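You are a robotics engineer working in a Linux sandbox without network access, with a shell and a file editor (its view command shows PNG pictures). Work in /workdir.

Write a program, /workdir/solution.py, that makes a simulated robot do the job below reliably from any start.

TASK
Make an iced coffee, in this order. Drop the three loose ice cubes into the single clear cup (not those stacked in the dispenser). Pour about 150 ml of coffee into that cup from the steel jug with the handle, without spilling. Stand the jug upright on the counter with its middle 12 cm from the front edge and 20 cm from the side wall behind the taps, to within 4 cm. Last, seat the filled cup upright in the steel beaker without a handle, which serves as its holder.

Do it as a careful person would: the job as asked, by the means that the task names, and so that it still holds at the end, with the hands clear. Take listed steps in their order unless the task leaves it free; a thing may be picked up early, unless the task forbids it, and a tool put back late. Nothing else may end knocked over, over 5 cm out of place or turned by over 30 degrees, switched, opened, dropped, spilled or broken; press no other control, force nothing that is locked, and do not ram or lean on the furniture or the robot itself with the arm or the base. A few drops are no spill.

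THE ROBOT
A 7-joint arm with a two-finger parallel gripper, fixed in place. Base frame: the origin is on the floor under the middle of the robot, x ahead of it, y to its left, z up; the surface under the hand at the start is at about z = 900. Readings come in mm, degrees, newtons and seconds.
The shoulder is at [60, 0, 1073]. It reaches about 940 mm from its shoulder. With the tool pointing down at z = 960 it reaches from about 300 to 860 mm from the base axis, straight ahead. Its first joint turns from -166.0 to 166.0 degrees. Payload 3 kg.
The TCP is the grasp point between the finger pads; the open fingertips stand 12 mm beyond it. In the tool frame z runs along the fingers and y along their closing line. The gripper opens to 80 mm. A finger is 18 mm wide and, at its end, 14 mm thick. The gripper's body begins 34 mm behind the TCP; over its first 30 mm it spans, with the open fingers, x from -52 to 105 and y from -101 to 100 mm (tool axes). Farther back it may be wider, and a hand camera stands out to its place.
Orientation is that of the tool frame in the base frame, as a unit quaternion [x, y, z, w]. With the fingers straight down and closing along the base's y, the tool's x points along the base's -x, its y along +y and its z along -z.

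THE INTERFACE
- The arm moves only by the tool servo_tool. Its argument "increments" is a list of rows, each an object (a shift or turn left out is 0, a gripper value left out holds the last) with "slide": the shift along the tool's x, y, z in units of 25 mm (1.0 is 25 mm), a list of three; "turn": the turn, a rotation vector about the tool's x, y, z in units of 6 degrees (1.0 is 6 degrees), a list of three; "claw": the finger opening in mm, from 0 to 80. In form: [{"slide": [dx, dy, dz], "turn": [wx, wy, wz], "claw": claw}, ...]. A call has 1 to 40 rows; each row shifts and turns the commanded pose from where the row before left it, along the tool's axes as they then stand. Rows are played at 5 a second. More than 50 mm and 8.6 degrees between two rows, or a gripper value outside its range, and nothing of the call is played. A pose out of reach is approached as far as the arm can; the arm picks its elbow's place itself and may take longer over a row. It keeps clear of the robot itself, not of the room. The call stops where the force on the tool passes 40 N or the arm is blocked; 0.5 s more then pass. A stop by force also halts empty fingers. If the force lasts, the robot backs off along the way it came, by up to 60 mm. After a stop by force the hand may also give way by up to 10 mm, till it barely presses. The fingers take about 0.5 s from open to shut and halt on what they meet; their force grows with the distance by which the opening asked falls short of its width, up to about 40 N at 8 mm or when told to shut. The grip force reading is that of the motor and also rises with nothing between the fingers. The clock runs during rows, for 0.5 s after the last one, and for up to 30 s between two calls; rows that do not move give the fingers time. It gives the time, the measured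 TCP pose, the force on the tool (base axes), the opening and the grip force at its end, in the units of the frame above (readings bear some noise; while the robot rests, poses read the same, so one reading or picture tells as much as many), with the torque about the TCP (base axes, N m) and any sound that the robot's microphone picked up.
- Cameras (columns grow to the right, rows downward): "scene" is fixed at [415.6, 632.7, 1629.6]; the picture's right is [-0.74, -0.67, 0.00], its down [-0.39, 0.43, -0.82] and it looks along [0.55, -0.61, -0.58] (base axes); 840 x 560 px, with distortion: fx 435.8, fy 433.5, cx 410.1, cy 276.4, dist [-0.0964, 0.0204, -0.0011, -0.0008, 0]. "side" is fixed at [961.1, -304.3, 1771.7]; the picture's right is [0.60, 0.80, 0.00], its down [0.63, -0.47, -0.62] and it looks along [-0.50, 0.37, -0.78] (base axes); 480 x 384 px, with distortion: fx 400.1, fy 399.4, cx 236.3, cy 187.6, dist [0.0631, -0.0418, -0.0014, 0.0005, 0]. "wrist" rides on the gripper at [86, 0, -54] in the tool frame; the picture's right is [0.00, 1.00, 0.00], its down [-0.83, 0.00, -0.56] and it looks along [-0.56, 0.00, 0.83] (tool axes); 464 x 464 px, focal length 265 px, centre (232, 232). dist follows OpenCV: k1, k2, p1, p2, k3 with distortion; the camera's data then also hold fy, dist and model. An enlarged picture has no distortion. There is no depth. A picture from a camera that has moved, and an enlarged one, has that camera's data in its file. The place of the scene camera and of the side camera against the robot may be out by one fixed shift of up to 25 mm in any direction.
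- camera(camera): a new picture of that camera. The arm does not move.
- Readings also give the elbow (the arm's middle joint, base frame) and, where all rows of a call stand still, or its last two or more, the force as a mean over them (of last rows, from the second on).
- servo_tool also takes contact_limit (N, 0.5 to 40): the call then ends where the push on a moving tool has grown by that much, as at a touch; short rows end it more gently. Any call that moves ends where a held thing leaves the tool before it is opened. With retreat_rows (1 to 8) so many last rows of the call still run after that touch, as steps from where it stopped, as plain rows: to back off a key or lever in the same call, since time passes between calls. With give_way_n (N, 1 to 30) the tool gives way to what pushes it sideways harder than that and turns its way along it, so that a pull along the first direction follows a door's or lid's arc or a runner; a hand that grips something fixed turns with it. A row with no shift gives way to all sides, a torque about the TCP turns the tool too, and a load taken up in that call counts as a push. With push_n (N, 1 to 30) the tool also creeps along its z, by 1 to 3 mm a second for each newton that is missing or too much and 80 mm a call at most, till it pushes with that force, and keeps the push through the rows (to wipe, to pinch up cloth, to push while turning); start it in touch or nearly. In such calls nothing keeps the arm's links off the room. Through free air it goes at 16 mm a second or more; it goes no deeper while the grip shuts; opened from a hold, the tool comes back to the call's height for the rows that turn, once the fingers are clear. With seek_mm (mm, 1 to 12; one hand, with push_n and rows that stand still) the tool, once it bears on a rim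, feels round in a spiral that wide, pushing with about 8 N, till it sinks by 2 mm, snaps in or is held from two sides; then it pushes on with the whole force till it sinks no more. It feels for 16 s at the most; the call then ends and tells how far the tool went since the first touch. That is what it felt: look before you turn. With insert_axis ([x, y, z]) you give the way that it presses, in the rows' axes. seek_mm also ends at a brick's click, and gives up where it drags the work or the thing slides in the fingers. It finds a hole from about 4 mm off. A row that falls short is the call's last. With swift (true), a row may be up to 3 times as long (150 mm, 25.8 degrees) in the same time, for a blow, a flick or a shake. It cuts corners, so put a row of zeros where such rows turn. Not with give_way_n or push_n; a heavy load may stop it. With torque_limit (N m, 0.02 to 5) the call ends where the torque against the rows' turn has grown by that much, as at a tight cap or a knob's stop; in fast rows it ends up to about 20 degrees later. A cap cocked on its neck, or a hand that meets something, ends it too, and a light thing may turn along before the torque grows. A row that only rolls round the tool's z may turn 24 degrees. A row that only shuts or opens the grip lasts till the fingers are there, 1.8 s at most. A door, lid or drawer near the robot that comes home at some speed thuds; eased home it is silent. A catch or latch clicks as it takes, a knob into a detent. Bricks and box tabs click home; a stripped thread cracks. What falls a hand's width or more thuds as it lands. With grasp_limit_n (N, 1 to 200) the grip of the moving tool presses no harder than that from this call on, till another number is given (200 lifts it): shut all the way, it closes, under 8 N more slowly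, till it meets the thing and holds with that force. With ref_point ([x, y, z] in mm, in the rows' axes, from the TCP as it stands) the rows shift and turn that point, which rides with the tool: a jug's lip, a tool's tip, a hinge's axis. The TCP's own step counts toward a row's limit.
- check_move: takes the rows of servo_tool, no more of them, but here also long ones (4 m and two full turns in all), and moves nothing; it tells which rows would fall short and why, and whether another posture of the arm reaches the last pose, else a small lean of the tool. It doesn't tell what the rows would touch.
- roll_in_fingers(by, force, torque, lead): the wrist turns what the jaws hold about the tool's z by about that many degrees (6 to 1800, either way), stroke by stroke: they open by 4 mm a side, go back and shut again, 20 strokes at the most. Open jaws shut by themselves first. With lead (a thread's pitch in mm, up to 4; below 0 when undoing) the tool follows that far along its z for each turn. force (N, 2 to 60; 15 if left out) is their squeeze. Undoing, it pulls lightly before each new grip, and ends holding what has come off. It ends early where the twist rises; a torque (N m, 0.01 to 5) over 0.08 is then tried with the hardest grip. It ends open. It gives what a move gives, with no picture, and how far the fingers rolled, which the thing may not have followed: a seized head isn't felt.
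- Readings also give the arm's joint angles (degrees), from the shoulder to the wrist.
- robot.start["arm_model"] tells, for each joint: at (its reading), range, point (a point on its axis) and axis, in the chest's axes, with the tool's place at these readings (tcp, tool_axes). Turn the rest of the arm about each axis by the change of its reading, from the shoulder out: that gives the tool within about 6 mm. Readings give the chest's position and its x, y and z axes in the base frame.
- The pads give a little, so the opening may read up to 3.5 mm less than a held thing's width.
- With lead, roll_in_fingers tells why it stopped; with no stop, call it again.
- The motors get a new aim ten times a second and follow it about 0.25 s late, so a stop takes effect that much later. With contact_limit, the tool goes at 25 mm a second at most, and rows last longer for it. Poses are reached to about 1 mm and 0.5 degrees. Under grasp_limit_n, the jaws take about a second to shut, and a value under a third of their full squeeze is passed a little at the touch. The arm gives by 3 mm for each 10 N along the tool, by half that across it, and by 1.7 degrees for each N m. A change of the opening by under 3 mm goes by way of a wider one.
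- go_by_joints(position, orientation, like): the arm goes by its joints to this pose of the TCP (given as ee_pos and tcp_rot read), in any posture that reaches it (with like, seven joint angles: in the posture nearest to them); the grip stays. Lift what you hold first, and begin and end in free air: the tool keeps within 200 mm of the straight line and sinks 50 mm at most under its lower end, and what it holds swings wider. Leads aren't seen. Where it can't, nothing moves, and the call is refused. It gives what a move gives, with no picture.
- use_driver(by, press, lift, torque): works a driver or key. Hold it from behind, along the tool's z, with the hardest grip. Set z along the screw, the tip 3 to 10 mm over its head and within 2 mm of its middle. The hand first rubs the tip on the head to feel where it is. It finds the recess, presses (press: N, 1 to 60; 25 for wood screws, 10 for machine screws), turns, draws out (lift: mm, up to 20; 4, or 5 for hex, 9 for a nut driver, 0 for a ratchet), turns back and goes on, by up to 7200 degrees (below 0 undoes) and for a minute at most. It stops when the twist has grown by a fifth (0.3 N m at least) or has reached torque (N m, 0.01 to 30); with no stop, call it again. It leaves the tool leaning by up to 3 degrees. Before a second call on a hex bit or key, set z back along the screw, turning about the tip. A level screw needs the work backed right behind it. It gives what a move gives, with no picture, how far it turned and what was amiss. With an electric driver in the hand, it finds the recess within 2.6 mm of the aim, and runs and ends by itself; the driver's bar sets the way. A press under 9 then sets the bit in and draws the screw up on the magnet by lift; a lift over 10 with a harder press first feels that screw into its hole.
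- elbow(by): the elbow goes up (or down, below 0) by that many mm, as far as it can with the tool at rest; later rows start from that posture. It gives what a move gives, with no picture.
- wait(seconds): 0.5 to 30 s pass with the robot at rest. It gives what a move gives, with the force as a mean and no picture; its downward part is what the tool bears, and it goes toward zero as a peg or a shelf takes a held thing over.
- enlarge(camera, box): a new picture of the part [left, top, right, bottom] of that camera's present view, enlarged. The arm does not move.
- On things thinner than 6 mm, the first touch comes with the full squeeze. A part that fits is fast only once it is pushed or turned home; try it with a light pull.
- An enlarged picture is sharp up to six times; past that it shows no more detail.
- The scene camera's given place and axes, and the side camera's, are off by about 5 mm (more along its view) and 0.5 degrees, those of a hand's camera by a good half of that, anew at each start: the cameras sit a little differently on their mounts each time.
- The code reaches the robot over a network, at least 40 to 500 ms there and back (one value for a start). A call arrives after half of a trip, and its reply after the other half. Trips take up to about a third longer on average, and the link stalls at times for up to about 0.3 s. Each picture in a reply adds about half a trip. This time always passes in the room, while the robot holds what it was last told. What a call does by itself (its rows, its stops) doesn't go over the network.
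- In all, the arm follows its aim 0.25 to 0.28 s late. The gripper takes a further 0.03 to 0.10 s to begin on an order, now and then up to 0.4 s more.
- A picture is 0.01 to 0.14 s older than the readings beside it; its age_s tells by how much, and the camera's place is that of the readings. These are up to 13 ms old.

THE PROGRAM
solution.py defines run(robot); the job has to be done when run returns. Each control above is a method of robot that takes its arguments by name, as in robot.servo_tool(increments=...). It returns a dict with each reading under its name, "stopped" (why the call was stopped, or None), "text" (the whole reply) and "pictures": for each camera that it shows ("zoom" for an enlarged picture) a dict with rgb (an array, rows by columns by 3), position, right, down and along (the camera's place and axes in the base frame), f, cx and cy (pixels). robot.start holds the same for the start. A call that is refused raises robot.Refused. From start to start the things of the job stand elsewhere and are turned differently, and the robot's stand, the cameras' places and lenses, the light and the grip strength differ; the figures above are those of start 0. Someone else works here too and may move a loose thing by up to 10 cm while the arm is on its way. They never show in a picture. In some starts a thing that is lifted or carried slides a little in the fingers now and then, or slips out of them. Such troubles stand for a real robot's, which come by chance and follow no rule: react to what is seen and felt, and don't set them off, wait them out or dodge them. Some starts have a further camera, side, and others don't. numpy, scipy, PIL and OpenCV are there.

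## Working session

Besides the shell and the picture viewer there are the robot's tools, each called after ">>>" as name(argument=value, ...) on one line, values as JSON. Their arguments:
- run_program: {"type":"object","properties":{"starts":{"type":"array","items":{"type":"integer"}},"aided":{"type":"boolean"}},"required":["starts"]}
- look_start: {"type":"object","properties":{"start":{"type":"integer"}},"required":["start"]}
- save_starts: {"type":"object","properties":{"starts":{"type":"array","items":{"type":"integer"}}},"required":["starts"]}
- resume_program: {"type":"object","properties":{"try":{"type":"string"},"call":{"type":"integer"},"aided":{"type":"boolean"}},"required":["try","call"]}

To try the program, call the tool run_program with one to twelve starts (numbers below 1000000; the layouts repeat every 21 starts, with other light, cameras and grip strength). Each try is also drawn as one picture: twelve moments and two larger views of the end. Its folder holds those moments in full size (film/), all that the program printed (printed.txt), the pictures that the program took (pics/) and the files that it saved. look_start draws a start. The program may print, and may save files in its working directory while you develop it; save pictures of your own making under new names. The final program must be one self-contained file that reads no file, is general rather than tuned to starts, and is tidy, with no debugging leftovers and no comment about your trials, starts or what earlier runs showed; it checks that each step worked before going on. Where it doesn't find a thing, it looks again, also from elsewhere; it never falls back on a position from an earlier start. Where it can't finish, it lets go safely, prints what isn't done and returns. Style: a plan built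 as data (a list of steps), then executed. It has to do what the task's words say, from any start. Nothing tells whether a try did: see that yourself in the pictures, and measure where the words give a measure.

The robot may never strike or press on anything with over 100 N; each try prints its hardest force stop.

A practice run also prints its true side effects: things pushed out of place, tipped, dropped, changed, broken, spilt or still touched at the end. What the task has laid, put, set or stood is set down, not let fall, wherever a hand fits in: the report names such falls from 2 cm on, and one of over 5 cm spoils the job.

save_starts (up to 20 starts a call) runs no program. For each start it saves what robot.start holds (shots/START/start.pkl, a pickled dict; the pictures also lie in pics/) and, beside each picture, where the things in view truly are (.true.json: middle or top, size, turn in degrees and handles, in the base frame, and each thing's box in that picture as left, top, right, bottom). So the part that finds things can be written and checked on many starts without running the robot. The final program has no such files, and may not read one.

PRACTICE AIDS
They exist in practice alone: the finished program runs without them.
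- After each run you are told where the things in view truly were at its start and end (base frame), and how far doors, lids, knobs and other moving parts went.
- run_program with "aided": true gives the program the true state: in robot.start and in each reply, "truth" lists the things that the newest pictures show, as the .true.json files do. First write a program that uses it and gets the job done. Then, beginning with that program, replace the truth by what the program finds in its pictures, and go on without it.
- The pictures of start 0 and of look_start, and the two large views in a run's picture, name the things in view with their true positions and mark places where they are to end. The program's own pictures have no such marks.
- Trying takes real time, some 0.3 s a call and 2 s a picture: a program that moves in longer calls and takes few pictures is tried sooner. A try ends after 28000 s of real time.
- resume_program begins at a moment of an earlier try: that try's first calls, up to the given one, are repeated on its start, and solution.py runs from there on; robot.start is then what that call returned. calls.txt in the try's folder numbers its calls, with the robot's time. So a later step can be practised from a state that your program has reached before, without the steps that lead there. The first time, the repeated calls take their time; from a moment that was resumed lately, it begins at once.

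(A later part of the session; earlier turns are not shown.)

```bash
cd /workdir && cp solution.py v/solution_d.py && cat src/f_motion.py src/g_ways.py
```

```text
# ---------------------------------------------------------------- moving

# The longest shift and turn of one row.
SWIFT, STEADY, SLOW, FEELING = (32, 8), (18, 5), (10, 2.5), (3, 1.5)
# The room that the links, the hand, the fingers and a load need at the least.
LEAST_ROOM = np.array([17, 7, 1, 2])[:, None, None]
ROUTE_STEPS = 24


@dataclass
class Ways:
    """Ways to do one thing: the tool's key poses for each (ways, keys, 4, 4), and what speaks against each."""
    keys: np.ndarray
    cost: np.ndarray
    opening: float
    load: np.ndarray = None  # balls in the tool's frame
    touches: tuple = ()      # the things that the hand or its load is meant to reach
    split: int = 4           # checks between two keys
    bend: float = 0          # the least bend of the elbow, where some reach has to be kept in hand

    def paths(self, chosen):
        keys = self.keys[chosen]
        between = line(keys[:, :-1], keys[:, 1:], self.split) if keys.shape[1] > 1 else keys[:, :0]
        return np.concatenate([keys[:, :1], between.reshape(len(keys), -1, 4, 4)], 1)


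def reading_pose(reading):
    return at(reading["ee_pos"]) @ turned(Rotation.from_quat(reading["tcp_rot"]).as_rotvec())


def eased_chunks(keys, pace):
    """Poses a row apart along the keys, in chunks that fit one call and begin and end gently."""
    distance, angle = gap_between(keys[:-1], keys[1:])
    marks = np.concatenate([[0], np.cumsum(np.maximum(distance / pace[0], angle / pace[1]) + 1e-6)])
    chunks = int(np.ceil(marks[-1] / 36))
    size = marks[-1] / chunks
    rows = np.arange(int(np.ceil(size)) + (3 if size > 1 else 0))
    speed = np.minimum(np.minimum(rows + 1, len(rows) - rows) / 4, 1)
    for chunk in range(chunks):
        position = np.interp(size * (chunk + np.cumsum(speed) / speed.sum()), marks, np.arange(len(keys)))
        index = np.minimum(position.astype(int), len(keys) - 2)
        share = (position - index)[:, None]
        poses = turned(turn_between(keys[index], keys[index + 1]) * share) @ keys[index]
        poses[:, :3, 3] = place(keys[index]) * (1 - share) + place(keys[index + 1]) * share
        yield poses


class Driver:
    """Moves the arm along paths that it has tried in its model first, and keeps the latest readings."""

    def __init__(self, robot, world):
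        self.robot, self.world, self.arm = robot, world, Arm(robot.start)
        self.random = np.random.default_rng(0)
        self.note(robot.start)

    def note(self, reading):
        self.pose, self.joints = reading_pose(reading), np.array(reading["joint angles"], float)
        self.opening = reading["opening"]
        return reading

    def play(self, keys, pace, **options):
        """Pass through the key poses. Gives the reason if the arm was stopped."""
        for poses in eased_chunks(np.concatenate([self.pose[None], np.reshape(keys, (-1, 4, 4))]), pace):
            steps = inverse(np.concatenate([self.pose[None], poses[:-1]])) @ poses
            turns = np.degrees(turn_between(np.eye(4), steps))
            rows = [{"slide": (s / 25).tolist(), "turn": (t / 6).tolist()} for s, t in zip(place(steps), turns)]
            stopped = self.note(self.robot.servo_tool(increments=rows, **options))["stopped"]
            distance, angle = gap_between(self.pose, poses[-1])
            if stopped or distance > 12 or angle > 4:
                return stopped or "the arm fell short"
        return None

    def move(self, keys, pace, **options):
        stopped = self.play(keys, pace, **options)
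        if stopped:
            raise Trouble(stopped)

    def set_opening(self, width, **options):
        if options or abs(width - self.opening) > 3:
            self.note(self.robot.servo_tool(increments=[{"claw": width}], **options))

    def weigh(self, seconds):
        """What the tool bears, in newtons."""
        return -self.note(self.robot.wait(seconds=seconds))["mean force"][2]

    def margins(self, joints, poses, ways, near):
        """The room to spare round each part (parts, paths, steps); near the work, what is to be touched is left out."""
        world, touches = self.world, ways.touches if near else ()
        rooms = [world.arm_clearance(self.arm, joints), world.clearance(poses, HAND_BALLS, touches),
                 world.clearance(poses, finger_balls(ways.opening), touches, worktop=not near)]
        rooms.append(np.full_like(rooms[0], 99) if ways.load is None
                     else world.clearance(poses, ways.load, touches, worktop=not near))
        return np.array(rooms) - LEAST_ROOM

    def judge(self, joints, ways, chosen):
        """The cost of the chosen ways when they are begun at these joints; infinite where they can't be done."""
        cost = np.full(len(chosen), np.inf)
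        if len(chosen):
            paths = ways.paths(chosen)
            trail, smooth = self.arm.follow(joints, paths)
            smooth &= trail[..., 3].min(-1) > ways.bend
            least = self.margins(trail[smooth], paths[smooth], ways, near=True).min(-1)
            cost[smooth] = np.where(least.min(0) < 0, np.inf, 3 * np.exp(-least / 12).sum(0)
                                    + 2 * self.arm.strain(trail[smooth]).max(-1))
        return cost + ways.cost[chosen]

    def rate(self, ways, effort=0.0, swings=(-35, 0, 35)):
        """The least cost of each way in any posture; effort weighs how far the joints have to go to get there."""
        chosen, joints = self.arm.postures(ways.keys[:, 0], swings)
        cost = np.full(len(ways.keys), np.inf)
        np.minimum.at(cost, chosen, self.judge(joints, ways, chosen) + effort * length(joints - self.joints))
        return cost

    def prospect(self, ways):
        """What a later step will cost, without counting on a special posture or on one way alone."""
        return np.sort(self.rate(ways, swings=(0,)))[:2].mean()

    def at_ease(self, point, reach=450, rise=200):
        """A point on the way from the shoulder to this one where the hand can turn freely."""
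        away = (point - self.arm.shoulder) * (1, 1, 0)
        return self.arm.shoulder + away / length(away)[..., None] * reach + np.multiply(rise, (0, 0, 1))

    def routes(self, goal, count):
        """Random arcs from here to the goal. They turn either way round, and keep a load as upright as it is."""
        share = np.linspace(0, 1, ROUTE_STEPS + 1)[None, 1:, None]
        first, last = place(self.pose), place(goal)
        span = length(last - first)
        boldness = self.random.uniform(0, 1, (count, 1, 1))

        def bend(end):
            aside = self.random.normal(size=(count, 1, 3)) * (30 + 0.25 * span)
            up = self.random.uniform(0, 150 + 0.5 * span, (count, 1, 1)) * (0, 0, 1)
            inward = self.random.uniform(0, 1.2, (count, 1, 1)) ** 2 * (self.at_ease(end) - end)
            return end + boldness * (aside + up + inward)

        second, third = bend(first), bend(last)
        x, y, z, w = Rotation.from_rotvec(turn_between(self.pose, goal)).as_quat()
        twist = wrap(2 * np.degrees(np.arctan2(z, w)))
        rest = turn_between(self.pose, turn("z", -twist) @ goal)
        twist = twist - 360 * np.sign(twist) * (self.random.uniform(size=(count, 1)) < abs(twist) / 400)
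        early, late = self.random.uniform(0, 0.4, (2, count, 1, 1)) * boldness
        done = np.clip((share - early) / (1 - early - late), 0, 1)
        poses = turn("z", twist * done[..., 0]) @ turned(rest * done) @ self.pose
        poses[..., :3, 3] = ((1 - share) ** 3 * first + 3 * (1 - share) ** 2 * share * second
                             + 3 * (1 - share) * share ** 2 * third + share ** 3 * last)
        return poses

    def best_route(self, joints, ways, way, count):
        """The best of some routes from here, in this posture, to the beginning of one way: (cost, poses, way)."""
        routes = self.routes(ways.keys[way, 0], count)
        trail, smooth = self.arm.follow(joints, routes)
        trail, routes = trail[smooth], routes[smooth]
        if not len(routes):
            return np.inf, None, way
        margins = self.margins(trail, routes, ways, near=False)
        here = self.margins(joints[None, None], self.pose[None, None], ways, near=False)
        needed = np.minimum(np.minimum(here, np.maximum(margins[..., -1:], 0)) - 3, 12)
        stride = length(np.diff(place(routes), axis=1, prepend=np.tile(place(self.pose), (len(routes), 1, 1))))
        lowest = np.array([(0, 0, FINGER_TIP)]) if ways.load is None else ways.load[:, :3]
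        height = apply(routes, lowest)[..., 2].min(-1) - COUNTER_HEIGHT
        over_floor = (self.world.on_counter(place(routes))[..., 0] < 60) & (ways.load is not None)
        toll = 1 / 600 + np.clip(1 - height / (TALLEST + 25), 0, 1) / 60 + over_floor / 150
        cost = (4 * np.exp(-margins / 25).sum(0).mean(-1) + 2 * np.exp(-margins.min(-1) / 12).sum(0)
                + (stride * toll).sum(-1)
                + self.arm.strain(trail).max(-1) * 2 + np.abs(np.diff(trail, axis=1)).max(-1).sum(-1) / 300)
        cost[(margins < needed).any((0, 2))] = np.inf
        best = np.argsort(cost)[:12]
        cost = cost[best] + self.judge(trail[best, -1], ways, np.full(len(best), way))
        return cost.min(), routes[best[cost.argmin()]], way

    def find_route(self, joints, ways, order):
        """A route to one of the first few ways in this order, and which way that is; None if there is none."""
        for tried, count in ((order[:3], 60), (order[:8], 150)):
            cost, route, way = min((self.best_route(joints, ways, way, count) for way in tried), key=itemgetter(0))
            if np.isfinite(cost):
                return route, way
        return None

    def swing_elbow(self, ways, order):
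        """With the tool almost at rest, change to a posture from which there is a route. Tells whether it did."""
        for joints in self.arm.postures(self.pose[None], (0, -35, 35))[1]:
            trail = np.linspace(self.joints, joints, 8)[None]
            poses = self.arm.tool(trail)
            safe = gap_between(poses, self.pose)[0].max() < 20 and self.margins(trail, poses, ways, False).min() > 15
            if safe and self.find_route(joints, ways, order):
                orientation = Rotation.from_matrix(self.pose[:3, :3]).as_quat()
                self.note(self.robot.go_by_joints(position=place(self.pose).tolist(),
                                                  orientation=orientation.tolist(), like=joints.tolist()))
                return True
        return False

    def stop_over(self, ways, order, go_along):
        """Go to a place in free air, and turn the hand there as one of the first ways needs it."""
        stops = np.tile(ways.keys[order[:4], :1], (6, 1, 1, 1, 1))
        for stop, (reach, rise) in zip(stops, itertools.product((350, 450, 550), (120, 300))):
            stop[..., :3, 3] = self.at_ease(place(stop), reach, rise)
        stops = stops.reshape(-1, 1, 4, 4)
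        self.travel(Ways(stops, self.random.uniform(0, 2, len(stops)), ways.opening, ways.load), go_along, 0)

    def travel(self, ways, go_along, detours=3):
        """Get to the beginning of the best way that can be got to, by go_along(route), and tell which way that is."""
        rating = self.rate(ways, effort=1 / 160)
        order = [way for way in np.argsort(rating) if np.isfinite(rating[way])]
        found = order and self.find_route(self.joints, ways, order)
        if found:
            route, way = found
            go_along(route)
            return way
        if not order or not detours:
            raise NoWay("no clear way leads there")
        if not self.swing_elbow(ways, order):
            self.stop_over(ways, order, go_along)
        return self.travel(ways, go_along, detours - 1)


# ---------------------------------------------------------------- ways to look, grip, pour and set down
# A grip is the tool's pose in the frame of the thing that it holds.

STANDOFF = 100
POUR_FROM, POUR_LIMIT = 38, 80
POUR_SIDES = turn("z", np.arange(0, 360, 15))
JUG_GOAL = (120, 200)


@dataclass
class Grips:
    """A family of grips, and what speaks against each."""
    poses: np.ndarray
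    cost: np.ndarray
    opening: float       # of the fingers, before the grip and after it
    widths: tuple        # the openings that show the thing to be held
    squeeze: float = 200
    lift: int = 45


def cube_grips(opening=42):
    face, skew, lean, side = grid(range(0, 360, 90), range(-24, 25, 12), (-40, -30, -20, 0, 20, 30, 40), (-10, 0, 10))
    poses = turn("z", face + skew) @ turn("y", lean) @ turn("x", side) @ DOWN
    tips = np.transpose(grid((-9, 9), (-opening / 2 - 14, opening / 2 + 14), (FINGER_TIP,)))
    poses[:, :3, 3] = -4 * poses[:, :3, 2]
    poses[:, 2, 3] += 3 - apply(poses, tips)[..., 2].min(-1)
    cost = (skew / 22) ** 2 + (lean / 30) ** 2 + (side / 10) ** 2
    return Grips(poses, cost, opening, widths=(14, 30), squeeze=15, lift=STANDOFF)


def rim_grips(side, lean, flip, radius, height, taper):
    """On a vessel's wall, as deep as the palm allows, for the wall may slide. A lean raises the camera."""
    palm = 34 * np.cos(np.radians(lean)) - 20 * np.abs(np.sin(np.radians(lean)))
    depth = np.minimum(palm - 3 + taper / 3, 27)
    on_wall = turn("z", side) @ shift(0, radius, height) @ turn("x", -taper) @ shift(z=-depth)
    return Grips(on_wall @ DOWN @ turn("z", flip) @ turn("y", lean), ((27 - depth) / 3.3) ** 2, 28, (1, 7))


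def jug_grips():
    """Left or right of the handle, best with the camera toward the spout; and which of them can pour.

    A pinch on the handle itself can't keep the full jug from swinging.
    """
    right, back, lean, blind = grid((0, 1), range(-30, 46, 15), range(0, 31, 10), (0, 1))
    grips = rim_grips(np.where(right, 180 - back, back), lean, 180 * (right == blind), JUG_RIM, JUG_HEIGHT, JUG_TAPER)
    can_pour = (back >= 0) & np.where(blind, lean == 0, back + lean >= 25)
    grips.cost = grips.cost + can_pour * (3 * blind + 1.2 * (lean == 0))
    return grips, np.flatnonzero(can_pour)


CUP_SIDES = range(0, 360, 15)
CUP_GRIPS = rim_grips(*grid(CUP_SIDES, (-12, 0, 12, 24, 35, 45), (0, 180)), CUP_WALL, CUP_HEIGHT, CUP_TAPER)
JUG_GRIPS, POURING_GRIPS = jug_grips()
GRIPS = {"cube": cube_grips(), "cup": CUP_GRIPS, "jug": JUG_GRIPS}


@dataclass
class Hold:
    """A thing in the fingers."""
    thing: Thing
    grip: np.ndarray
    seen: bool = True

    def __post_init__(self):
        self.first_grip = self.grip

    def update(self, grip):
        """Take over a grip that was measured, unless it is as good as the known one."""
        self.seen = grip is not None
        if self.seen and np.greater(gap_between(grip, self.grip), (2.5, 3.5)).any():
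            self.grip = grip

    def slide_since(self, grip):
        return place(self.grip)[2] - place(grip)[2]

    def is_firm(self):
        return self.seen and self.slide_since(self.first_grip) < 8 and tilt(self.grip @ inverse(self.first_grip)) < 16

    def balls(self):
        """The balls that cover it, in the tool's frame."""
        balls = LOAD_BALLS[self.thing.kind]
        return np.column_stack([apply(inverse(self.grip), balls[:, :3]), balls[:, 3]])


def ways_to_take(thing, prospects=0.0):
    grips = GRIPS[thing.kind]
    there = thing.pose @ grips.poses
    before = there @ shift(z=-STANDOFF) if thing.kind == "cube" else shift(z=STANDOFF) @ there
    return Ways(np.stack([before, there], 1), grips.cost + prospects, grips.opening, touches=(thing,))


def ways_to_drop(hold, cup):
    side, lean = grid(range(0, 360, 20), range(-45, 46, 15))
    there = cup.pose @ shift(z=CUP_HEIGHT + 2) @ turn("z", side) @ turn("y", lean) @ DOWN
    return Ways(np.stack([there @ shift(z=-70), there], 1), (lean / 30) ** 2, 30, hold.balls(), (cup,))


def pouring(angle):
    """The jug's pose at this tilt, in a frame at the cup's foot: its lip low over the cup, its belly clear."""
    behind = np.interp(angle, (0, POUR_FROM), (40, 13))
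    above = 11 + 31 / np.tan(np.radians(np.maximum(angle, 14.5)))
    return shift(-behind, 0, CUP_HEIGHT + above) @ turn("y", angle) @ shift(-JUG_LIP, 0, -JUG_HEIGHT)


def ways_to_pour(hold, cup):
    angles = np.array([0, POUR_FROM / 2, POUR_FROM, 50, 63, POUR_LIMIT - 4])
    keys = cup.pose @ POUR_SIDES[:, None] @ pouring(angles) @ hold.grip
    return Ways(keys, np.zeros(len(keys)), 5, hold.balls(), touches=(hold.thing,), split=2, bend=50)


def ways_to_set(hold, poses, cost=0.0, height=50, into=None):
    """Straight down from this height to one of the poses, and up again with open fingers."""
    keys = np.stack([shift(z=height) @ poses, poses, shift(z=STANDOFF) @ poses], 1) @ hold.grip
    opening = GRIPS[hold.thing.kind].opening
    return Ways(keys, np.zeros(len(keys)) + cost, opening, hold.balls(), touches=(hold.thing, into), split=3)


def jug_goals(world):
    """The goal comes to lie between the middle of the jug's body and that of the whole jug."""
    return world.standing(*JUG_GOAL, np.arange(0, 360, 15)) @ shift(-JUG_MIDDLE / 2)


def ways_to_stand(hold, world):
    return ways_to_set(hold, jug_goals(world))


def ways_to_seat(hold, beaker):
    seats = beaker.pose @ shift(z=BEAKER_SEAT) @ turn("z", np.arange(0, 360, 10))
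    return ways_to_set(hold, seats, height=BEAKER_HEIGHT - BEAKER_SEAT + 25, into=beaker)


def standing_under(pose):
    return shift(*place(pose)[:2], COUNTER_HEIGHT) @ turn("z", heading(pose))


def is_bare(world, thing, poses):
    """Which of the poses are on bare worktop, with room all round."""
    spots = world.on_counter(place(poses))[..., :2]
    room = world.distance(place(poses @ shift(z=15)), without=(thing,), worktop=False)
    return (room > 75) & (spots[..., 0] > 105) & (length(spots - DRAIN) > DRAIN_RADIUS + 50)


def free_places(world, thing, turns=(0,)):
    """Poses on bare worktop, away from the jug's goal."""
    x, y, angle = grid(range(130, 531, 50), range(290, 741, 50), turns)
    poses = world.standing(x, y, angle)
    return poses[is_bare(world, thing, poses) & (np.hypot(x - JUG_GOAL[0], y - JUG_GOAL[1]) > 180)]


def viewpoints(point, distance):
    """Tool poses from which the hand camera has the point a little above the middle of its picture."""
    slant, side, roll = grid((0, 15, 30, 45), range(0, 360, 45), range(0, 360, 30))
    slant, side, roll = [values[(slant > 0) | (side == 0)] for values in (slant, side, roll)]
    sight = at(point) @ turn("z", side) @ turn("y", slant) @ DOWN @ turn("z", roll) @ shift(z=-distance)
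    return sight @ turn("x", -14) @ inverse(CAMERA_IN_TOOL), (slant / 30) ** 2


def viewpoints_with(point, grip):
    """Tool poses round the point that keep the load upright and above everything."""
    side, x, y, z = grid(range(0, 360, 30), range(-150, 151, 75), range(-150, 151, 75), (135, 190))
    poses = shift(point[0], point[1], COUNTER_HEIGHT + z) @ turn("z", side) @ shift(x, y) @ grip
    sight = place(poses @ CAMERA_IN_TOOL) - point
    slant = np.degrees(np.arccos(sight[:, 2] / length(sight)))
    return poses, (slant / 30) ** 2 + (z - 135) / 100
```

```bash
cd /workdir && cat src/h_job.py
```

```text
# ---------------------------------------------------------------- looking and handling

SURVEY_SPOTS = [(170, 440), (130, 300), (120, 140), (200, 170), (400, 420), (560, 470), (620, 720), (470, 720),
                (330, 560)]
HEIGHTS = {"cube": CUBE_HEIGHT, "cup": CUP_HEIGHT, "jug": JUG_HEIGHT, "beaker": BEAKER_HEIGHT}
LEG = (110, 45)  # the longest shift and turn between two looks at a carried vessel


class Worker:
    """Looks at things, takes them and sets them down, and keeps its picture of the world up to date."""

    def __init__(self, robot):
        self.robot = robot
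        self.world = World(None, unseen=TALLEST)
        self.driver = Driver(robot, self.world)
        self.mount = np.eye(4)
        self.hold = None
        self.way_out = []   # the poses that lead back out of the narrow place that the hand is in
        self.missing = []   # things that aren't where the world has them
        self.setbacks = []  # poses at which something went wrong

    # ------------------------------------------------------------ looking

    def load(self):
        return self.hold.balls() if self.hold else None

    def carries_vessel(self):
        return self.hold is not None and self.hold.thing.kind != "cube"

    def free_of_hand(self):
        balls = finger_balls(self.driver.opening)
        return free_pixels(np.concatenate([balls, self.load()]) if self.hold else balls)

    def picture(self):
        """A view from the hand camera. It also tells how a vessel sits in the fingers by now."""
        driver, hold = self.driver, self.hold
        view = View.of(self.robot.camera(camera="wrist")["pictures"]["wrist"])
        view.pose = view.pose @ self.mount
        if self.carries_vessel():
            hold.update(fit_grip(view, driver.pose, driver.opening, hold, driver.random))
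        view.free = self.free_of_hand()
        return view

    def look_at(self, point, distance, radius, earlier=()):
        """A picture that shows the circle round the point, taken from elsewhere than the earlier ones."""
        poses, cost = viewpoints_with(point, self.hold.grip) if self.carries_vessel() else viewpoints(point, distance)
        cameras = poses @ CAMERA_IN_TOOL
        area = apply(inverse(cameras), point + np.concatenate([ring(radius, 0, 12), ring(radius / 2, 0, 4)]))
        cost = cost + 8 * (1 - View(np.eye(4), free=self.free_of_hand()).shows(area).mean(-1))
        for view in earlier:
            cost = cost + 3 * np.exp(-(length(place(cameras) - place(view.pose)) / 110) ** 2)
        best = np.argsort(cost)[:240]
        cost = cost[best] + 6 * self.world.hides(place(cameras[best]), point + ring(radius / 4, 0, 6)).mean(-1)
        self.travel(Ways(poses[best, None], cost, self.driver.opening, self.load()))
        return self.picture()

    def look_around(self, views):
        """Add views of the whole work area, each from a new side."""
        for spot in SURVEY_SPOTS:
            views.append(self.look_at(place(self.world.standing(*spot)), 400, 110, views))

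    def in_sight(self, view, thing):
        """Which pieces of the thing's edges the view should show."""
        points = outline(thing)
        return view.shows(points) & ~self.world.hides(place(view.pose)[None], points, (thing,))[0]

    def check_neighbours(self, view, target):
        """Vessels that stand near the hand and in plain sight have to be where the world has them."""
        for thing in self.world.things:
            near = length(place(thing.pose) - place(view.pose)) < 420
            if near and thing is not target and thing.kind != "cube" and self.in_sight(view, thing).mean() > 0.8:
                if fit_thing(view, thing, 12) is None:
                    self.missing.append(thing)
                    raise Trouble(f"the {thing.kind} doesn't show at its place")

    def confirm(self, view, thing, reach):
        """Correct the thing's place by a view. Gives how far it was out; infinitely far if it isn't there."""
        pose = fit_thing(view, thing, reach)
        if pose is None:
            return np.inf
        error, thing.pose = length(place(pose) - place(thing.pose)), pose
        return error

    def find_again(self, thing):
        """Look for a thing from several sides: first round the place where it was, then everywhere."""
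        world, views = self.world, []
        world.unseen = TALLEST
        try:
            for _ in range(3):
                views.append(self.look_at(place(thing.pose @ shift(z=HEIGHTS[thing.kind] / 2)), 370, 120, views))
            pose = search(views, world, thing, surplus=0.12)
            if pose is None:
                self.look_around(views)
                pose = search(views, world, thing)
        finally:
            world.unseen = 0
        if pose is None:
            raise Trouble(f"the {thing.kind} isn't to be seen")
        thing.pose = pose

    def inspect(self, thing):
        """Measure a thing from close by, and find it again if it has been moved."""
        views = []
        for _ in range(4):
            views.append(self.look_at(place(thing.pose @ shift(z=HEIGHTS[thing.kind])), 210, 60, views))
            error = self.confirm(views[-1], thing, 12 if thing.kind == "cube" else 24)
            if error < 8:
                return self.check_neighbours(views[-1], thing)
            if np.isinf(error):
                self.find_again(thing)
        raise Trouble(f"the {thing.kind} isn't where it seemed to be")

    def expect(self, thing, tolerance=9, least=10):
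        """A last look before the hand goes on: the thing has to be at its place, if so many pieces are in sight."""
        view = self.picture()
        part = self.in_sight(view, thing)
        if part.mean() > 0.55:
            moved = self.confirm(view, thing, 6) > tolerance
        else:
            moved = part.sum() >= least and not part_shows(view, thing, part)
        if moved:
            raise Trouble(f"the {thing.kind} is no longer where it was")
        self.check_neighbours(view, thing)
        return view

    # ------------------------------------------------------------ handling

    def travel(self, ways):
        """Go to the beginning of the best of the ways, if possible one that hasn't failed before."""
        for pose in self.setbacks:
            distance, angle = gap_between(ways.keys, pose)
            ways.cost = ways.cost + 3 * np.exp(-(distance / 60) ** 2 - (angle / 25) ** 2).max(-1)
        way = self.driver.travel(ways, self.go_along)
        self.check_hold()
        return way

    def go_along(self, route):
        """With a vessel, go in short legs and see between them that it hasn't slid."""
        driver, hold = self.driver, self.hold
        if not self.carries_vessel():
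            return driver.move(route, SWIFT)
        legs = np.divide(np.sum(gap_between(route[:-1], route[1:]), -1), LEG).max()
        planned = hold.grip
        for number, leg in enumerate(np.array_split(route, 1 + int(legs))):
            if number:
                self.check_hold()
                self.picture()
                if hold.slide_since(planned) > 12:
                    raise BadGrip(f"the {hold.thing.kind} has slid in the fingers")
            driver.move(leg, STEADY if hold.is_firm() else SLOW)

    def has_lost_hold(self):
        if not self.hold:
            return False
        least, most = GRIPS[self.hold.thing.kind].widths
        return not least < self.driver.opening < most

    def check_hold(self):
        if self.has_lost_hold():
            raise Trouble(f"the {self.hold.thing.kind} isn't in the fingers")

    def check_firm(self):
        if not self.hold.is_firm():
            raise BadGrip(f"the {self.hold.thing.kind} doesn't sit in the fingers as it should")

    def leave(self):
        """Follow the way out; if the arm is stopped on it, go straight to its end."""
        way_out, self.way_out = self.way_out, []
        if len(way_out) and self.driver.play(way_out, SLOW if self.carries_vessel() else STEADY):
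            self.check_hold()
            self.driver.move(way_out[-1], SLOW)

    def take(self, thing, prospects=0.0):
        """Grip a thing and lift it. prospects is, for each grip, what it will cost in the steps to come."""
        driver, grips = self.driver, GRIPS[thing.kind]
        driver.set_opening(grips.opening)
        way = self.travel(ways_to_take(thing, prospects))
        self.expect(thing)
        before, there = ways_to_take(thing).keys[way]
        self.way_out = [before]
        driver.move(line(before, there, 4)[0], STEADY)
        driver.move(there, FEELING, contact_limit=3.5)
        self.expect(thing, 6)
        driver.set_opening(0, grasp_limit_n=grips.squeeze)
        self.world.things.remove(thing)
        self.hold = Hold(thing, inverse(thing.pose) @ driver.pose)
        self.check_hold()
        driver.move(line(there, before, STANDOFF)[grips.lift - 1], SLOW)
        self.check_hold()
        self.way_out = []
        if self.carries_vessel():
            self.picture()
            self.check_firm()

    def let_go(self, opening=None):
        """Open the fingers. Gives the thing, as standing under the place where it was held."""
        hold, self.hold = self.hold, None
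        hold.thing.pose = standing_under(self.driver.pose @ inverse(hold.grip))
        self.driver.set_opening(opening or GRIPS[hold.thing.kind].opening)
        return hold.thing

    def set_down(self, keys, slack=40):
        """Lower the held thing until it is borne, no more than slack above its place, and let go of it."""
        driver = self.driver
        above, there, clear = keys
        self.way_out = [above]
        driver.move(above, SLOW)
        touched = driver.play(shift(z=-15) @ there, FEELING, contact_limit=4)
        self.check_hold()
        if not touched or place(driver.pose)[2] > place(there)[2] + slack:
            raise Trouble(f"the {self.hold.thing.kind} doesn't come to rest at its place")
        self.way_out = [clear]
        self.world.things.append(self.let_go())
        self.leave()

    def set_down_at(self, poses, cost):
        """Set the held thing down at the best of these poses on the worktop."""
        way = self.travel(ways_to_set(self.hold, poses, cost))
        self.check_neighbours(self.picture(), None)
        self.set_down(ways_to_set(self.hold, poses).keys[way])

    def put_aside(self):
        """Set the held thing down straight below if it can stand there, or else at the nearest place where it can."""
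        driver, thing, held = self.driver, self.hold.thing, self.driver.pose @ inverse(self.hold.grip)
        below = standing_under(held)
        down = ways_to_set(self.hold, below[None], height=place(held)[2] - COUNTER_HEIGHT)
        has_room = length(place(below) - place(thing.pose)) < 20 or is_bare(self.world, thing, below)
        if has_room and np.isfinite(driver.judge(driver.joints, down, [0])[0]):
            return self.set_down(down.keys[0])
        places = at(place(np.concatenate([thing.pose[None], free_places(self.world, thing)])))
        poses = (places[:, None] @ turn("z", heading(held) + np.arange(0, 360, 60))).reshape(-1, 4, 4)
        distance, angle = gap_between(poses, below)
        self.set_down_at(poses, distance / 50 + angle / 40)

    def note_lost(self, thing):
        self.world.things.append(thing)
        self.missing.append(thing)

    def recover(self, trouble):
        """After a trouble: note a lost load, get the hand clear, find what is missing, and give up a bad grip."""
        self.setbacks.append(self.driver.pose)
        if self.has_lost_hold():
            self.note_lost(self.let_go())
        self.leave()
        while self.missing:
            self.find_again(self.missing.pop())
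        if self.hold and isinstance(trouble, BadGrip):
            self.put_aside()

    def give_up(self):
        """Get the hand clear, and set down what it holds."""
        for _ in range(3):
            self.missing = []
            with suppress(Trouble, self.robot.Refused):
                return self.recover(BadGrip())


# ---------------------------------------------------------------- the steps

ML_PER_NEWTON, ML_PER_DEGREE = 102, 9.5
HARD_POUR, SHIFTING = 10, 2.5  # costs: of a pour that isn't worth trying, and of moving the cup first


class Job(Worker):
    """Each step may be begun anew after a trouble, and goes on from what is already done."""

    def __init__(self, robot):
        super().__init__(robot)
        self.beaker, self.jug, self.cup = [Thing(kind, SHAPES[kind]) for kind in ("beaker", "jug", "cup")]
        self.survey = []
        self.full_weight, self.poured = None, 0.0

    def find_counter(self):
        """From the fixed cameras and the hand's at first, then from all round with the hand's alone."""
        if self.setbacks:
            self.driver.move(shift(z=25) @ self.driver.pose @ turn("z", 10), SLOW)
        self.mount = np.eye(4)
        first = self.picture()
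        fixed = [View.of(self.robot.camera(camera=name)["pictures"][name])
                 for name in self.robot.start["pictures"] if name != "wrist"]
        self.world.counter = fit_counter([first], guess_counter([first, *fixed]))
        self.survey = []
        self.look_around(self.survey)
        self.mount = fit_mount(self.survey, self.driver.opening)
        for view in self.survey:
            view.pose = view.pose @ self.mount
        self.world.counter = fit_counter(self.survey, self.world.counter)

    def find_things(self, cubes):
        world = self.world
        if world.things:
            world.things = []
            self.look_around(self.survey)
        for thing in (self.beaker, self.jug, self.cup, *[Thing("cube", SHAPES["cube"]) for _ in range(cubes)]):
            thing.pose = search(self.survey, world, thing)
            if thing.pose is None:
                raise Trouble(f"a {thing.kind} isn't to be seen")
            world.things.append(thing)
        world.unseen = 0
        self.survey = []

    def drop_cube(self):
        driver, cup = self.driver, self.cup
        if not self.hold:
            cubes = [thing for thing in self.world.things if thing.kind == "cube"]
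            cube = min(cubes, key=lambda cube: driver.rate(ways_to_take(cube)).min())
            self.inspect(cube)
            self.take(cube)
        self.inspect(cup)
        way = self.travel(ways_to_drop(self.hold, cup))
        earlier = self.expect(cup)
        before, there = ways_to_drop(self.hold, cup).keys[way]
        self.way_out = [before]
        driver.move(line(before, there, 2), SLOW)
        self.expect(cup)
        cube = self.let_go(30)
        self.leave()
        if change_in_cup(cup, earlier, self.picture()) < 0.02:
            self.note_lost(cube)
            raise Trouble("the cube doesn't show in the cup")

    def jug_costs(self, ways_with, among):
        """For each of the jug's grips, the least cost of the ways that ways_with(hold) gives."""
        costs = np.full(len(JUG_GRIPS.poses), np.inf)
        for k in among:
            costs[k] = self.driver.prospect(ways_with(Hold(self.jug, JUG_GRIPS.poses[k])))
        return costs

    def better_places(self, thing, turns, cost):
        """Free poses for the thing, and what cost() would be with the thing at each."""
        home, poses, costs = thing.pose, free_places(self.world, thing, turns), []
        for thing.pose in poses:
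            costs.append(cost() + length(place(thing.pose) - place(home)) / 300)
        thing.pose = home
        return poses, np.array(costs)

    def shift_thing(self, thing, poses, costs):
        best = np.argsort(costs)[:40]
        self.inspect(thing)
        self.take(thing)
        self.set_down_at(poses[best], 2 * costs[best])
        self.inspect(thing)

    def take_jug_to_pour(self):
        """Take the jug by a grip that serves to the end; first shift the cup or the jug if that makes room."""
        jug, cup = self.jug, self.cup

        def taking():
            return self.driver.rate(ways_to_take(jug))

        def pours(among):
            return self.jug_costs(lambda hold: ways_to_pour(hold, cup), among)

        standing = self.jug_costs(lambda hold: ways_to_stand(hold, self.world), POURING_GRIPS)
        for limit in (HARD_POUR, HARD_POUR, np.inf):
            self.inspect(jug)
            handling = taking() + standing
            pouring_here = pours(np.argsort(handling)[:20])
            poses, costs = self.better_places(cup, (0,), lambda: min(handling + pours(np.argsort(handling)[:4])))
            if (handling + pouring_here).min() < min(limit, costs.min(initial=np.inf) + SHIFTING):
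                with suppress(NoWay):
                    return self.take(jug, standing + pouring_here)
            if (costs < limit).any():
                turns = turn("z", np.arange(0, 360, 45))
                self.shift_thing(cup, (poses[:, None] @ turns).reshape(-1, 4, 4), np.repeat(costs, len(turns)))
            else:
                rest = standing + np.minimum(pours(POURING_GRIPS), HARD_POUR)
                poses, costs = self.better_places(jug, range(0, 360, 60), lambda: min(taking() + rest))
                keeps_place_from_cup = np.isinf(pouring_here).all() & (length(place(poses) - place(jug.pose)) < 140)
                self.shift_thing(jug, poses, costs + HARD_POUR * keeps_place_from_cup)
        raise Trouble("there is no room to pour")

    def weigh_poured(self, seconds):
        weight = self.driver.weigh(seconds)
        self.check_hold()
        self.poured = (self.full_weight - weight) * ML_PER_NEWTON
        self.cup.shape = cup_shape(self.poured)

    def tilt_jug(self, side, angles, pace):
        """Tilt the jug through these angles, with its lip over the cup from this side."""
        def keys(angles):
            return self.cup.pose @ side @ pouring(np.array(angles)) @ self.hold.grip

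        self.driver.move(keys(angles), pace)
        self.way_out = keys(np.linspace(angles[-1], 0, 12)[1:])

    def pour(self, amount):
        """Tilt the jug bit by bit, and weigh it in between."""
        driver, cup = self.driver, self.cup
        if self.hold and self.hold.thing is not self.jug:
            self.put_aside()
        if not self.hold:
            self.take_jug_to_pour()
        if self.full_weight is None:
            self.full_weight = driver.weigh(20)
        self.inspect(cup)
        self.check_firm()
        side = POUR_SIDES[self.travel(ways_to_pour(self.hold, cup))]
        self.expect(cup)
        self.check_firm()
        self.tilt_jug(side, np.linspace(0, POUR_FROM, 4), SLOW)
        self.expect(cup)
        while self.poured < amount - 5:
            self.check_firm()
            angle = tilt(driver.pose @ inverse(self.hold.grip))
            if angle > POUR_LIMIT:
                break
            self.tilt_jug(side, [angle + min(4, 0.8 * (amount - self.poured) / ML_PER_DEGREE)], FEELING)
            driver.weigh(1.5)
            self.weigh_poured(2 if self.poured < amount - 80 else 10)
            self.expect(cup, least=24)
        self.leave()
        self.weigh_poured(15)
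        print(f"{self.poured:.0f} ml are poured")
        if self.poured < amount - 18:
            raise BadGrip("that is too little")

    def jug_is_at_goal(self):
        self.inspect(self.jug)
        return length(self.world.on_counter(place(self.jug.pose @ shift(JUG_MIDDLE / 2)))[:2] - JUG_GOAL) < 25

    def stand_jug(self):
        if not self.hold:
            if self.jug_is_at_goal():
                return
            standing = self.jug_costs(lambda hold: ways_to_stand(hold, self.world), range(len(JUG_GRIPS.poses)))
            self.take(self.jug, standing)
        self.picture()
        self.set_down_at(jug_goals(self.world), 0)
        if not self.jug_is_at_goal():
            raise Trouble("the jug stands beside its place")

    def seat_cup(self):
        cup, beaker = self.cup, self.beaker
        if beaker in self.world.things:
            if not self.hold:
                self.inspect(beaker)
                self.inspect(cup)
                one_side = CUP_GRIPS.poses[:len(CUP_GRIPS.poses) // len(CUP_SIDES)]
                seating = [self.driver.prospect(ways_to_seat(Hold(cup, grip), beaker)) for grip in one_side]
                self.take(cup, np.tile(seating, len(CUP_SIDES)))
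            self.inspect(beaker)
            way = self.travel(ways_to_seat(self.hold, beaker))
            self.expect(beaker)
            self.set_down(ways_to_seat(self.hold, beaker).keys[way], slack=12)
            cup.pose = cup.pose @ shift(z=BEAKER_SEAT)
            self.world.things.remove(beaker)
        self.inspect(cup)
        if length(place(cup.pose) - place(beaker.pose @ shift(z=BEAKER_SEAT))) > 12:
            raise Trouble("the cup doesn't sit in the beaker")


# ---------------------------------------------------------------- the plan

@dataclass
class Step:
    what: str
    action: callable
    arguments: tuple = ()


COFFEE_ML, CUBES, ATTEMPTS = 150, 3, 8
PLAN = [
    Step("find the counter", Job.find_counter),
    Step("find the things", Job.find_things, (CUBES,)),
    *[Step(f"drop ice cube {number + 1} into the cup", Job.drop_cube) for number in range(CUBES)],
    Step("pour the coffee", Job.pour, (COFFEE_ML,)),
    Step("stand the jug at its place", Job.stand_jug),
    Step("seat the cup in the beaker", Job.seat_cup),
    Step("see that the jug is still at its place", Job.stand_jug),
]


def carry_out(job, step):
    trouble = None
    for _ in range(ATTEMPTS):
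        try:
            if trouble:
                job.recover(trouble)
            step.action(job, *step.arguments)
            return True
        except (Trouble, job.robot.Refused) as error:
            trouble = error
            print(f"{step.what}: {trouble}")
    return False


def run(robot):
    job = Job(robot)
    for number, step in enumerate(PLAN):
        if not carry_out(job, step):
            job.give_up()
            print("not done:", "; ".join(left.what for left in PLAN[number:]))
            return
        print("done:", step.what)
```

```bash
cd /workdir && cat src/a_geometry.py src/c_world.py; diff v/solution_c.py v/solution_d.py
```

```text
"""Make an iced coffee: ice into the cup, coffee onto it, the jug to its place, the cup into its holder.

Lengths are in mm and angles in degrees. A pose is a 4 x 4 matrix; most functions take stacks of them.
The counter's frame has its origin on the worktop where the front edge meets the side wall, x toward
the back, y along the front edge and z up.
"""
import itertools
from contextlib import suppress
from dataclasses import dataclass, field, replace
from functools import cached_property
from operator import itemgetter

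import cv2
import numpy as np
from scipy import ndimage
from scipy.spatial.transform import Rotation


class Trouble(Exception):
    """A step cannot be finished as it was begun."""


class BadGrip(Trouble):
    """A step cannot be finished with the thing held as it is."""


class NoWay(BadGrip):
    """The arm finds no clear way to where it has to go."""


# ---------------------------------------------------------------- poses

def shift(x=0.0, y=0.0, z=0.0):
    x, y, z = np.broadcast_arrays(x, y, z)
    pose = np.tile(np.eye(4), x.shape + (1, 1))
    pose[..., :3, 3] = np.stack([x, y, z], -1)
    return pose


def at(point):
    return shift(*np.moveaxis(np.asarray(point, float), -1, 0))


def turn(axis, angle):
    angle = np.radians(angle)
    i, j = {"x": (1, 2), "y": (2, 0), "z": (0, 1)}[axis]
    pose = np.tile(np.eye(4), np.shape(angle) + (1, 1))
    pose[..., i, i] = pose[..., j, j] = np.cos(angle)
    pose[..., j, i] = np.sin(angle)
    pose[..., i, j] = -np.sin(angle)
    return pose


def inverse(pose):
    return np.linalg.inv(pose)


def place(pose):
    return pose[..., :3, 3]


def apply(pose, points):
    """The points (..., n, 3), given in the pose's frame, in the frame above it."""
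    return np.asarray(points) @ np.swapaxes(pose[..., :3, :3], -1, -2) + pose[..., None, :3, 3]


def length(vector):
    return np.linalg.norm(vector, axis=-1)


def heading(pose):
    return np.degrees(np.arctan2(pose[..., 1, 0], pose[..., 0, 0]))


def tilt(pose):
    return np.degrees(np.arccos(np.clip(pose[..., 2, 2], -1, 1)))


def wrap(angle, period=360):
    return (angle + period / 2) % period - period / 2


def turn_between(a, b):
    """The rotation vector (radians, outer axes) that turns pose a into pose b."""
    change = b[..., :3, :3] @ np.swapaxes(a[..., :3, :3], -1, -2)
    return Rotation.from_matrix(change.reshape(-1, 3, 3)).as_rotvec().reshape(change.shape[:-1])


def turned(vector):
    vector = np.asarray(vector, float)
    pose = np.tile(np.eye(4), vector.shape[:-1] + (1, 1))
    pose[..., :3, :3] = Rotation.from_rotvec(vector.reshape(-1, 3)).as_matrix().reshape(vector.shape + (3,))
    return pose


def gap_between(a, b):
    """How far two poses are apart, in mm and in degrees."""
    return length(place(a) - place(b)), np.degrees(length(turn_between(a, b)))


def line(a, b, count):
    """Poses on the straight way from a to b, without a; the new axis comes before the matrices."""
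    a, b = np.broadcast_arrays(a, b)
    share = np.arange(1, count + 1)[:, None] / count
    poses = turned(turn_between(a, b)[..., None, :] * share) @ a[..., None, :, :]
    poses[..., :3, 3] = place(a)[..., None, :] + (place(b) - place(a))[..., None, :] * share
    return poses


def grid(*values):
    """All combinations of the values, one flat array for each argument."""
    return np.array(list(itertools.product(*values)), float).T


def ring(radius, height, count):
    angle = np.arange(count) * 2 * np.pi / count
    return np.stack([radius * np.cos(angle), radius * np.sin(angle), np.full(count, float(height))], -1)


DOWN = turn("y", 180)


# ---------------------------------------------------------------- the workplace

COUNTER_HEIGHT = 900
TALLEST = 120

# The fixed furniture in the counter's frame. Boxes: x, y and z ranges.
BOXES = [
    ((0, 1400), (-50, 0), (0, 1100)),           # side wall
    ((-440, -80), (-300, -140), (-900, 640)),   # order kiosk
    ((-400, -260), (-140, -40), (20, 100)),     # its shelf
    ((42, 56), (572, 1190), (0, 204)),          # frame of the pick-up hatches
    ((42, 74), (592, 1170), (0, 174)),          # its door guides
    ((70, 304), (606, 1136), (0, 19)),          # pick-up trays
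    ((88, 192), (614, 1128), (0, 46)),          # their dishes
    ((-100, 1400), (-50, 2200), (1000, 1200)),  # roof
]
MACHINE = shift(685, 385) @ turn("z", -20)
MACHINE_BOXES = [((0, 550), (-222, 222), (0, 90)), ((125, 550), (-222, 222), (0, 300)),
                 ((34, 550), (-230, 230), (283, 560))]
TAPS = [((276, 204), (318, 329)), ((338, 190), (336, 329)), ((398, 206), (353, 329))]  # foot, mouth
TAP_STEM, TAP_MOUTH, TAP_TUBE, TAP_FOOT = 270, 252, 7, 25
DRAIN, DRAIN_RADIUS = (333, 334), 57
PLATE, PLATE_RADIUS = (566, 1089), 160
# The robot's own column and the mast on its stand, in the base frame: middle, radius, top.
STAND = [((60, 0), 85, 1130), ((-160, 175), 35, 1700)]

# The loose things, in a frame at the middle of their foot. The jug's x points to its spout.
CUBE_HEIGHT = 19
CUP_HEIGHT, CUP_RIM, CUP_WALL, CUP_TAPER = 118, 44.3, 42.2, 6.6
BEAKER_HEIGHT, BEAKER_SEAT = 88, 26
JUG_HEIGHT, JUG_RIM, JUG_TAPER, JUG_LIP, JUG_MIDDLE = 110, 34, -4.7, 43.5, -18
# Upright cylinders (x, radius, bottom, top) that cover them as they stand ...
CYLINDERS = {
    "cube": [(0, 14, 0, 20)],
    "cup": [(0, 36, 0, 60), (0, 41, 60, 105), (0, 45, 105, 119)],
    "beaker": [(0, 44, 0, 89)],
    "jug": [(0, 43, 0, 60), (0, 38, 60, 111), (28, 15, 90, 111), (-50, 12, 30, 100), (-70, 12, 42, 92)],
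}
# ... and balls that cover them as they are carried.
LOAD_BALLS = {
    "cube": np.array([(0, 0, 10, 12)]),
    "cup": np.array([(*p, r) for a, z, r in ((17, 12, 13), (20, 38, 15), (23, 68, 15), (31, 104, 14))
                     for p in ring(a, z, 8)]),
    "jug": np.array([(*p, r) for a, z, r in ((31, 11, 13), (27, 36, 15), (22, 66, 16), (23, 98, 13))
                     for p in ring(a, z, 10)]
                    + [(35, 0, 103, 9), (-52, 0, 91, 10), (-68, 0, 82, 11), (-72, 0, 62, 11), (-58, 0, 44, 11)]),
}


@dataclass(eq=False)
class Thing:
    kind: str
    shape: "Shape"
    pose: np.ndarray = None


def outside(*excess):
    """The signed distance to a solid, from the amounts by which a point passes its bounds."""
    return np.sqrt(sum(np.maximum(e, 0) ** 2 for e in excess)) + np.minimum(np.maximum.reduce(excess), 0)


def box_distance(coordinates, ranges):
    return outside(*[np.abs(c - (a + b) / 2) - (b - a) / 2 for c, (a, b) in zip(coordinates, ranges)])


def cylinder_distance(coordinates, middle, radius, bottom, top):
    x, y, z = coordinates
    across = np.sqrt((x - float(middle[0])) ** 2 + (y - float(middle[1])) ** 2)
    return outside(across - radius, np.abs(z - (bottom + top) / 2) - (top - bottom) / 2)


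def tap_distance(coordinates, foot, mouth):
    x, y, z = coordinates
    arch = float(length(np.subtract(mouth, foot))) / 2
    ex, ey = (mouth[0] - foot[0]) / arch / 2, (mouth[1] - foot[1]) / arch / 2
    along = (x - foot[0]) * ex + (y - foot[1]) * ey - arch
    aside = (x - foot[0]) * ey - (y - foot[1]) * ex
    above = np.sqrt(along ** 2 + (z - TAP_STEM) ** 2) - arch
    below = np.minimum(np.abs(along + arch), np.sqrt((along - arch) ** 2 + np.maximum(TAP_MOUTH - z, 0) ** 2))
    tube = np.sqrt(np.where(z > TAP_STEM, above, below) ** 2 + aside ** 2) - TAP_TUBE
    return np.minimum.reduce([tube, cylinder_distance(coordinates, foot, TAP_FOOT, 0, 10),
                              cylinder_distance(coordinates, foot, 15, 0, 28)])


def coordinates_in(pose, points):
    return np.ascontiguousarray(apply(inverse(pose), points.reshape(-1, 3)).T, np.float32)


@dataclass
class World:
    """Where the counter and the loose things are, in the base frame."""
    counter: np.ndarray
    things: list = field(default_factory=list)
    unseen: float = 0.0  # up to this height there may be things whose place isn't known

    def standing(self, x, y, angle=0.0):
        """The pose of something that stands at this place of the counter."""
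        return self.counter @ shift(x, y) @ turn("z", angle)

    def on_counter(self, points):
        return apply(inverse(self.counter), np.reshape(points, (-1, 3))).reshape(np.shape(points))

    def distance(self, points, without=(), worktop=True):
        """How far the points are from the furniture and from the loose things, but for those named."""
        here, machine = coordinates_in(self.counter, points), coordinates_in(self.counter @ MACHINE, points)
        parts = [box_distance(here, box) for box in BOXES] + [box_distance(machine, box) for box in MACHINE_BOXES]
        parts += [tap_distance(here, *tap) for tap in TAPS]
        if worktop:
            parts.append(outside(-here[0], here[2] - self.unseen))
        for thing in self.things:
            if thing not in without:
                for x, *size in CYLINDERS[thing.kind]:
                    parts.append(cylinder_distance(here, self.on_counter(place(thing.pose @ shift(x))), *size))
        return np.minimum.reduce(parts).reshape(points.shape[:-1])

    def hides(self, eyes, points, without=()):
        """For each eye (n, 3) and each point (m, 3): whether something stands between them."""
        rays = points + np.linspace(0, 1, 20)[1:, None, None, None] * (eyes[:, None] - points)
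        return self.distance(rays, without, worktop=False).min(0) < -3

    def clearance(self, poses, balls, without=(), worktop=True):
        """The least room round balls that ride with the poses."""
        flat = poses.reshape(-1, 4, 4)
        room = [(self.distance(apply(flat[k:k + 600], balls[:, :3]), without, worktop) - balls[:, 3]).min(-1)
                for k in range(0, len(flat), 600)]
        return np.concatenate(room + [[]]).reshape(poses.shape[:-2])

    def arm_clearance(self, arm, joints):
        """The least room round the links, and between the moving parts and the robot's stand."""
        frames = arm.frames(joints)
        room = np.full(joints.shape[:-1], np.inf)
        for k, balls in [*LINK_BALLS.items(), (7, HAND_BALLS)]:
            balls = np.array(balls, float)
            if k < 7:
                room = np.minimum(room, self.clearance(frames[k], balls))
            points = np.moveaxis(apply(frames[k], balls[:, :3]), -1, 0)
            for middle, radius, top in STAND[k < 5:]:
                room = np.minimum(room, (cylinder_distance(points, middle, radius, 0, top) - balls[:, 3]).min(-1))
        return room
904c904
<     def stop_over(self, ways, order, pace):
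---
>     def stop_over(self, ways, order, go_along):
910c910
<         self.travel(Ways(stops, self.random.uniform(0, 2, len(stops)), ways.opening, ways.load), pace, 0)
---
>         self.travel(Ways(stops, self.random.uniform(0, 2, len(stops)), ways.opening, ways.load), go_along, 0)
912,913c912,913
<     def travel(self, ways, pace, detours=3):
<         """Go to the beginning of the best way that can be got to, and tell which one that is."""
---
>     def travel(self, ways, go_along, detours=3):
>         """Get to the beginning of the best way that can be got to, by go_along(route), and tell which way that is."""
919c919
<             self.move(route, pace)
---
>             go_along(route)
924,925c924,925
<             self.stop_over(ways, order, pace)
<         return self.travel(ways, pace, detours - 1)
---
>             self.stop_over(ways, order, go_along)
>         return self.travel(ways, go_along, detours - 1)
999a1000,1002
>     def slide_since(self, grip):
>         return place(self.grip)[2] - place(grip)[2]
> 
1001,1002c1004
<         slide = place(self.grip)[2] - place(self.first_grip)[2]
<         return self.seen and slide < 8 and tilt(self.grip @ inverse(self.first_grip)) < 16
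---
>         return self.seen and self.slide_since(self.first_grip) < 8 and tilt(self.grip @ inverse(self.first_grip)) < 16
1056a1059,1069
> def standing_under(pose):
>     return shift(*place(pose)[:2], COUNTER_HEIGHT) @ turn("z", heading(pose))
> 
> 
> def is_bare(world, thing, poses):
>     """Which of the poses are on bare worktop, with room all round."""
>     spots = world.on_counter(place(poses))[..., :2]
>     room = world.distance(place(poses @ shift(z=15)), without=(thing,), worktop=False)
>     return (room > 75) & (spots[..., 0] > 105) & (length(spots - DRAIN) > DRAIN_RADIUS + 50)
> 
> 
1058c1071
<     """Poses on bare worktop with room all round, and away from the jug's goal."""
---
>     """Poses on bare worktop, away from the jug's goal."""
1061,1063c1074
<     room = world.distance(place(poses @ shift(z=15)), without=(thing,), worktop=False)
<     return poses[(room > 75) & (np.hypot(x - DRAIN[0], y - DRAIN[1]) > DRAIN_RADIUS + 50)
<                  & (np.hypot(x - JUG_GOAL[0], y - JUG_GOAL[1]) > 180)]
---
>     return poses[is_bare(world, thing, poses) & (np.hypot(x - JUG_GOAL[0], y - JUG_GOAL[1]) > 180)]
1087a1099
> LEG = (110, 45)  # the longest shift and turn between two looks at a carried vessel
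1169,1175c1181,1189
<         for _ in range(3):
<             views.append(self.look_at(place(thing.pose @ shift(z=HEIGHTS[thing.kind] / 2)), 370, 120, views))
<         pose = search(views, world, thing, surplus=0.12)
<         if pose is None:
<             self.look_around(views)
<             pose = search(views, world, thing)
<         world.unseen = 0
---
>         try:
>             for _ in range(3):
>                 views.append(self.look_at(place(thing.pose @ shift(z=HEIGHTS[thing.kind] / 2)), 370, 120, views))
>             pose = search(views, world, thing, surplus=0.12)
>             if pose is None:
>                 self.look_around(views)
>                 pose = search(views, world, thing)
>         finally:
>             world.unseen = 0
1212c1226
<         way = self.driver.travel(ways, STEADY if self.carries_vessel() else SWIFT)
---
>         way = self.driver.travel(ways, self.go_along)
1215a1230,1244
>     def go_along(self, route):
>         """With a vessel, go in short legs and see between them that it hasn't slid."""
>         driver, hold = self.driver, self.hold
>         if not self.carries_vessel():
>             return driver.move(route, SWIFT)
>         legs = np.divide(np.sum(gap_between(route[:-1], route[1:]), -1), LEG).max()
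>         planned = hold.grip
>         for number, leg in enumerate(np.array_split(route, 1 + int(legs))):
>             if number:
>                 self.check_hold()
>                 self.picture()
>                 if hold.slide_since(planned) > 12:
>                     raise BadGrip(f"the {hold.thing.kind} has slid in the fingers")
>             driver.move(leg, STEADY if hold.is_firm() else SLOW)
> 
1262,1263c1291
<         pose = self.driver.pose @ inverse(hold.grip)
<         hold.thing.pose = shift(*place(pose)[:2], COUNTER_HEIGHT) @ turn("z", heading(pose))
---
>         hold.thing.pose = standing_under(self.driver.pose @ inverse(hold.grip))
1267c1295
<     def set_down(self, keys, slack=25):
---
>     def set_down(self, keys, slack=40):
1288,1292c1316,1326
<         """Set the held thing down close by: where it came from, or at a free place."""
<         thing, held = self.hold.thing, self.driver.pose @ inverse(self.hold.grip)
<         places = np.concatenate([thing.pose[None], free_places(self.world, thing)])
<         poses = (places[:, None] @ turn("z", np.arange(0, 360, 60))).reshape(-1, 4, 4)
<         self.set_down_at(poses, length(place(poses) - place(held)) / 100)
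---
>         """Set the held thing down straight below if it can stand there, or else at the nearest place where it can."""
>         driver, thing, held = self.driver, self.hold.thing, self.driver.pose @ inverse(self.hold.grip)
>         below = standing_under(held)
>         down = ways_to_set(self.hold, below[None], height=place(held)[2] - COUNTER_HEIGHT)
>         has_room = length(place(below) - place(thing.pose)) < 20 or is_bare(self.world, thing, below)
>         if has_room and np.isfinite(driver.judge(driver.joints, down, [0])[0]):
>             return self.set_down(down.keys[0])
>         places = at(place(np.concatenate([thing.pose[None], free_places(self.world, thing)])))
>         poses = (places[:, None] @ turn("z", heading(held) + np.arange(0, 360, 60))).reshape(-1, 4, 4)
>         distance, angle = gap_between(poses, below)
>         self.set_down_at(poses, distance / 50 + angle / 40)
```

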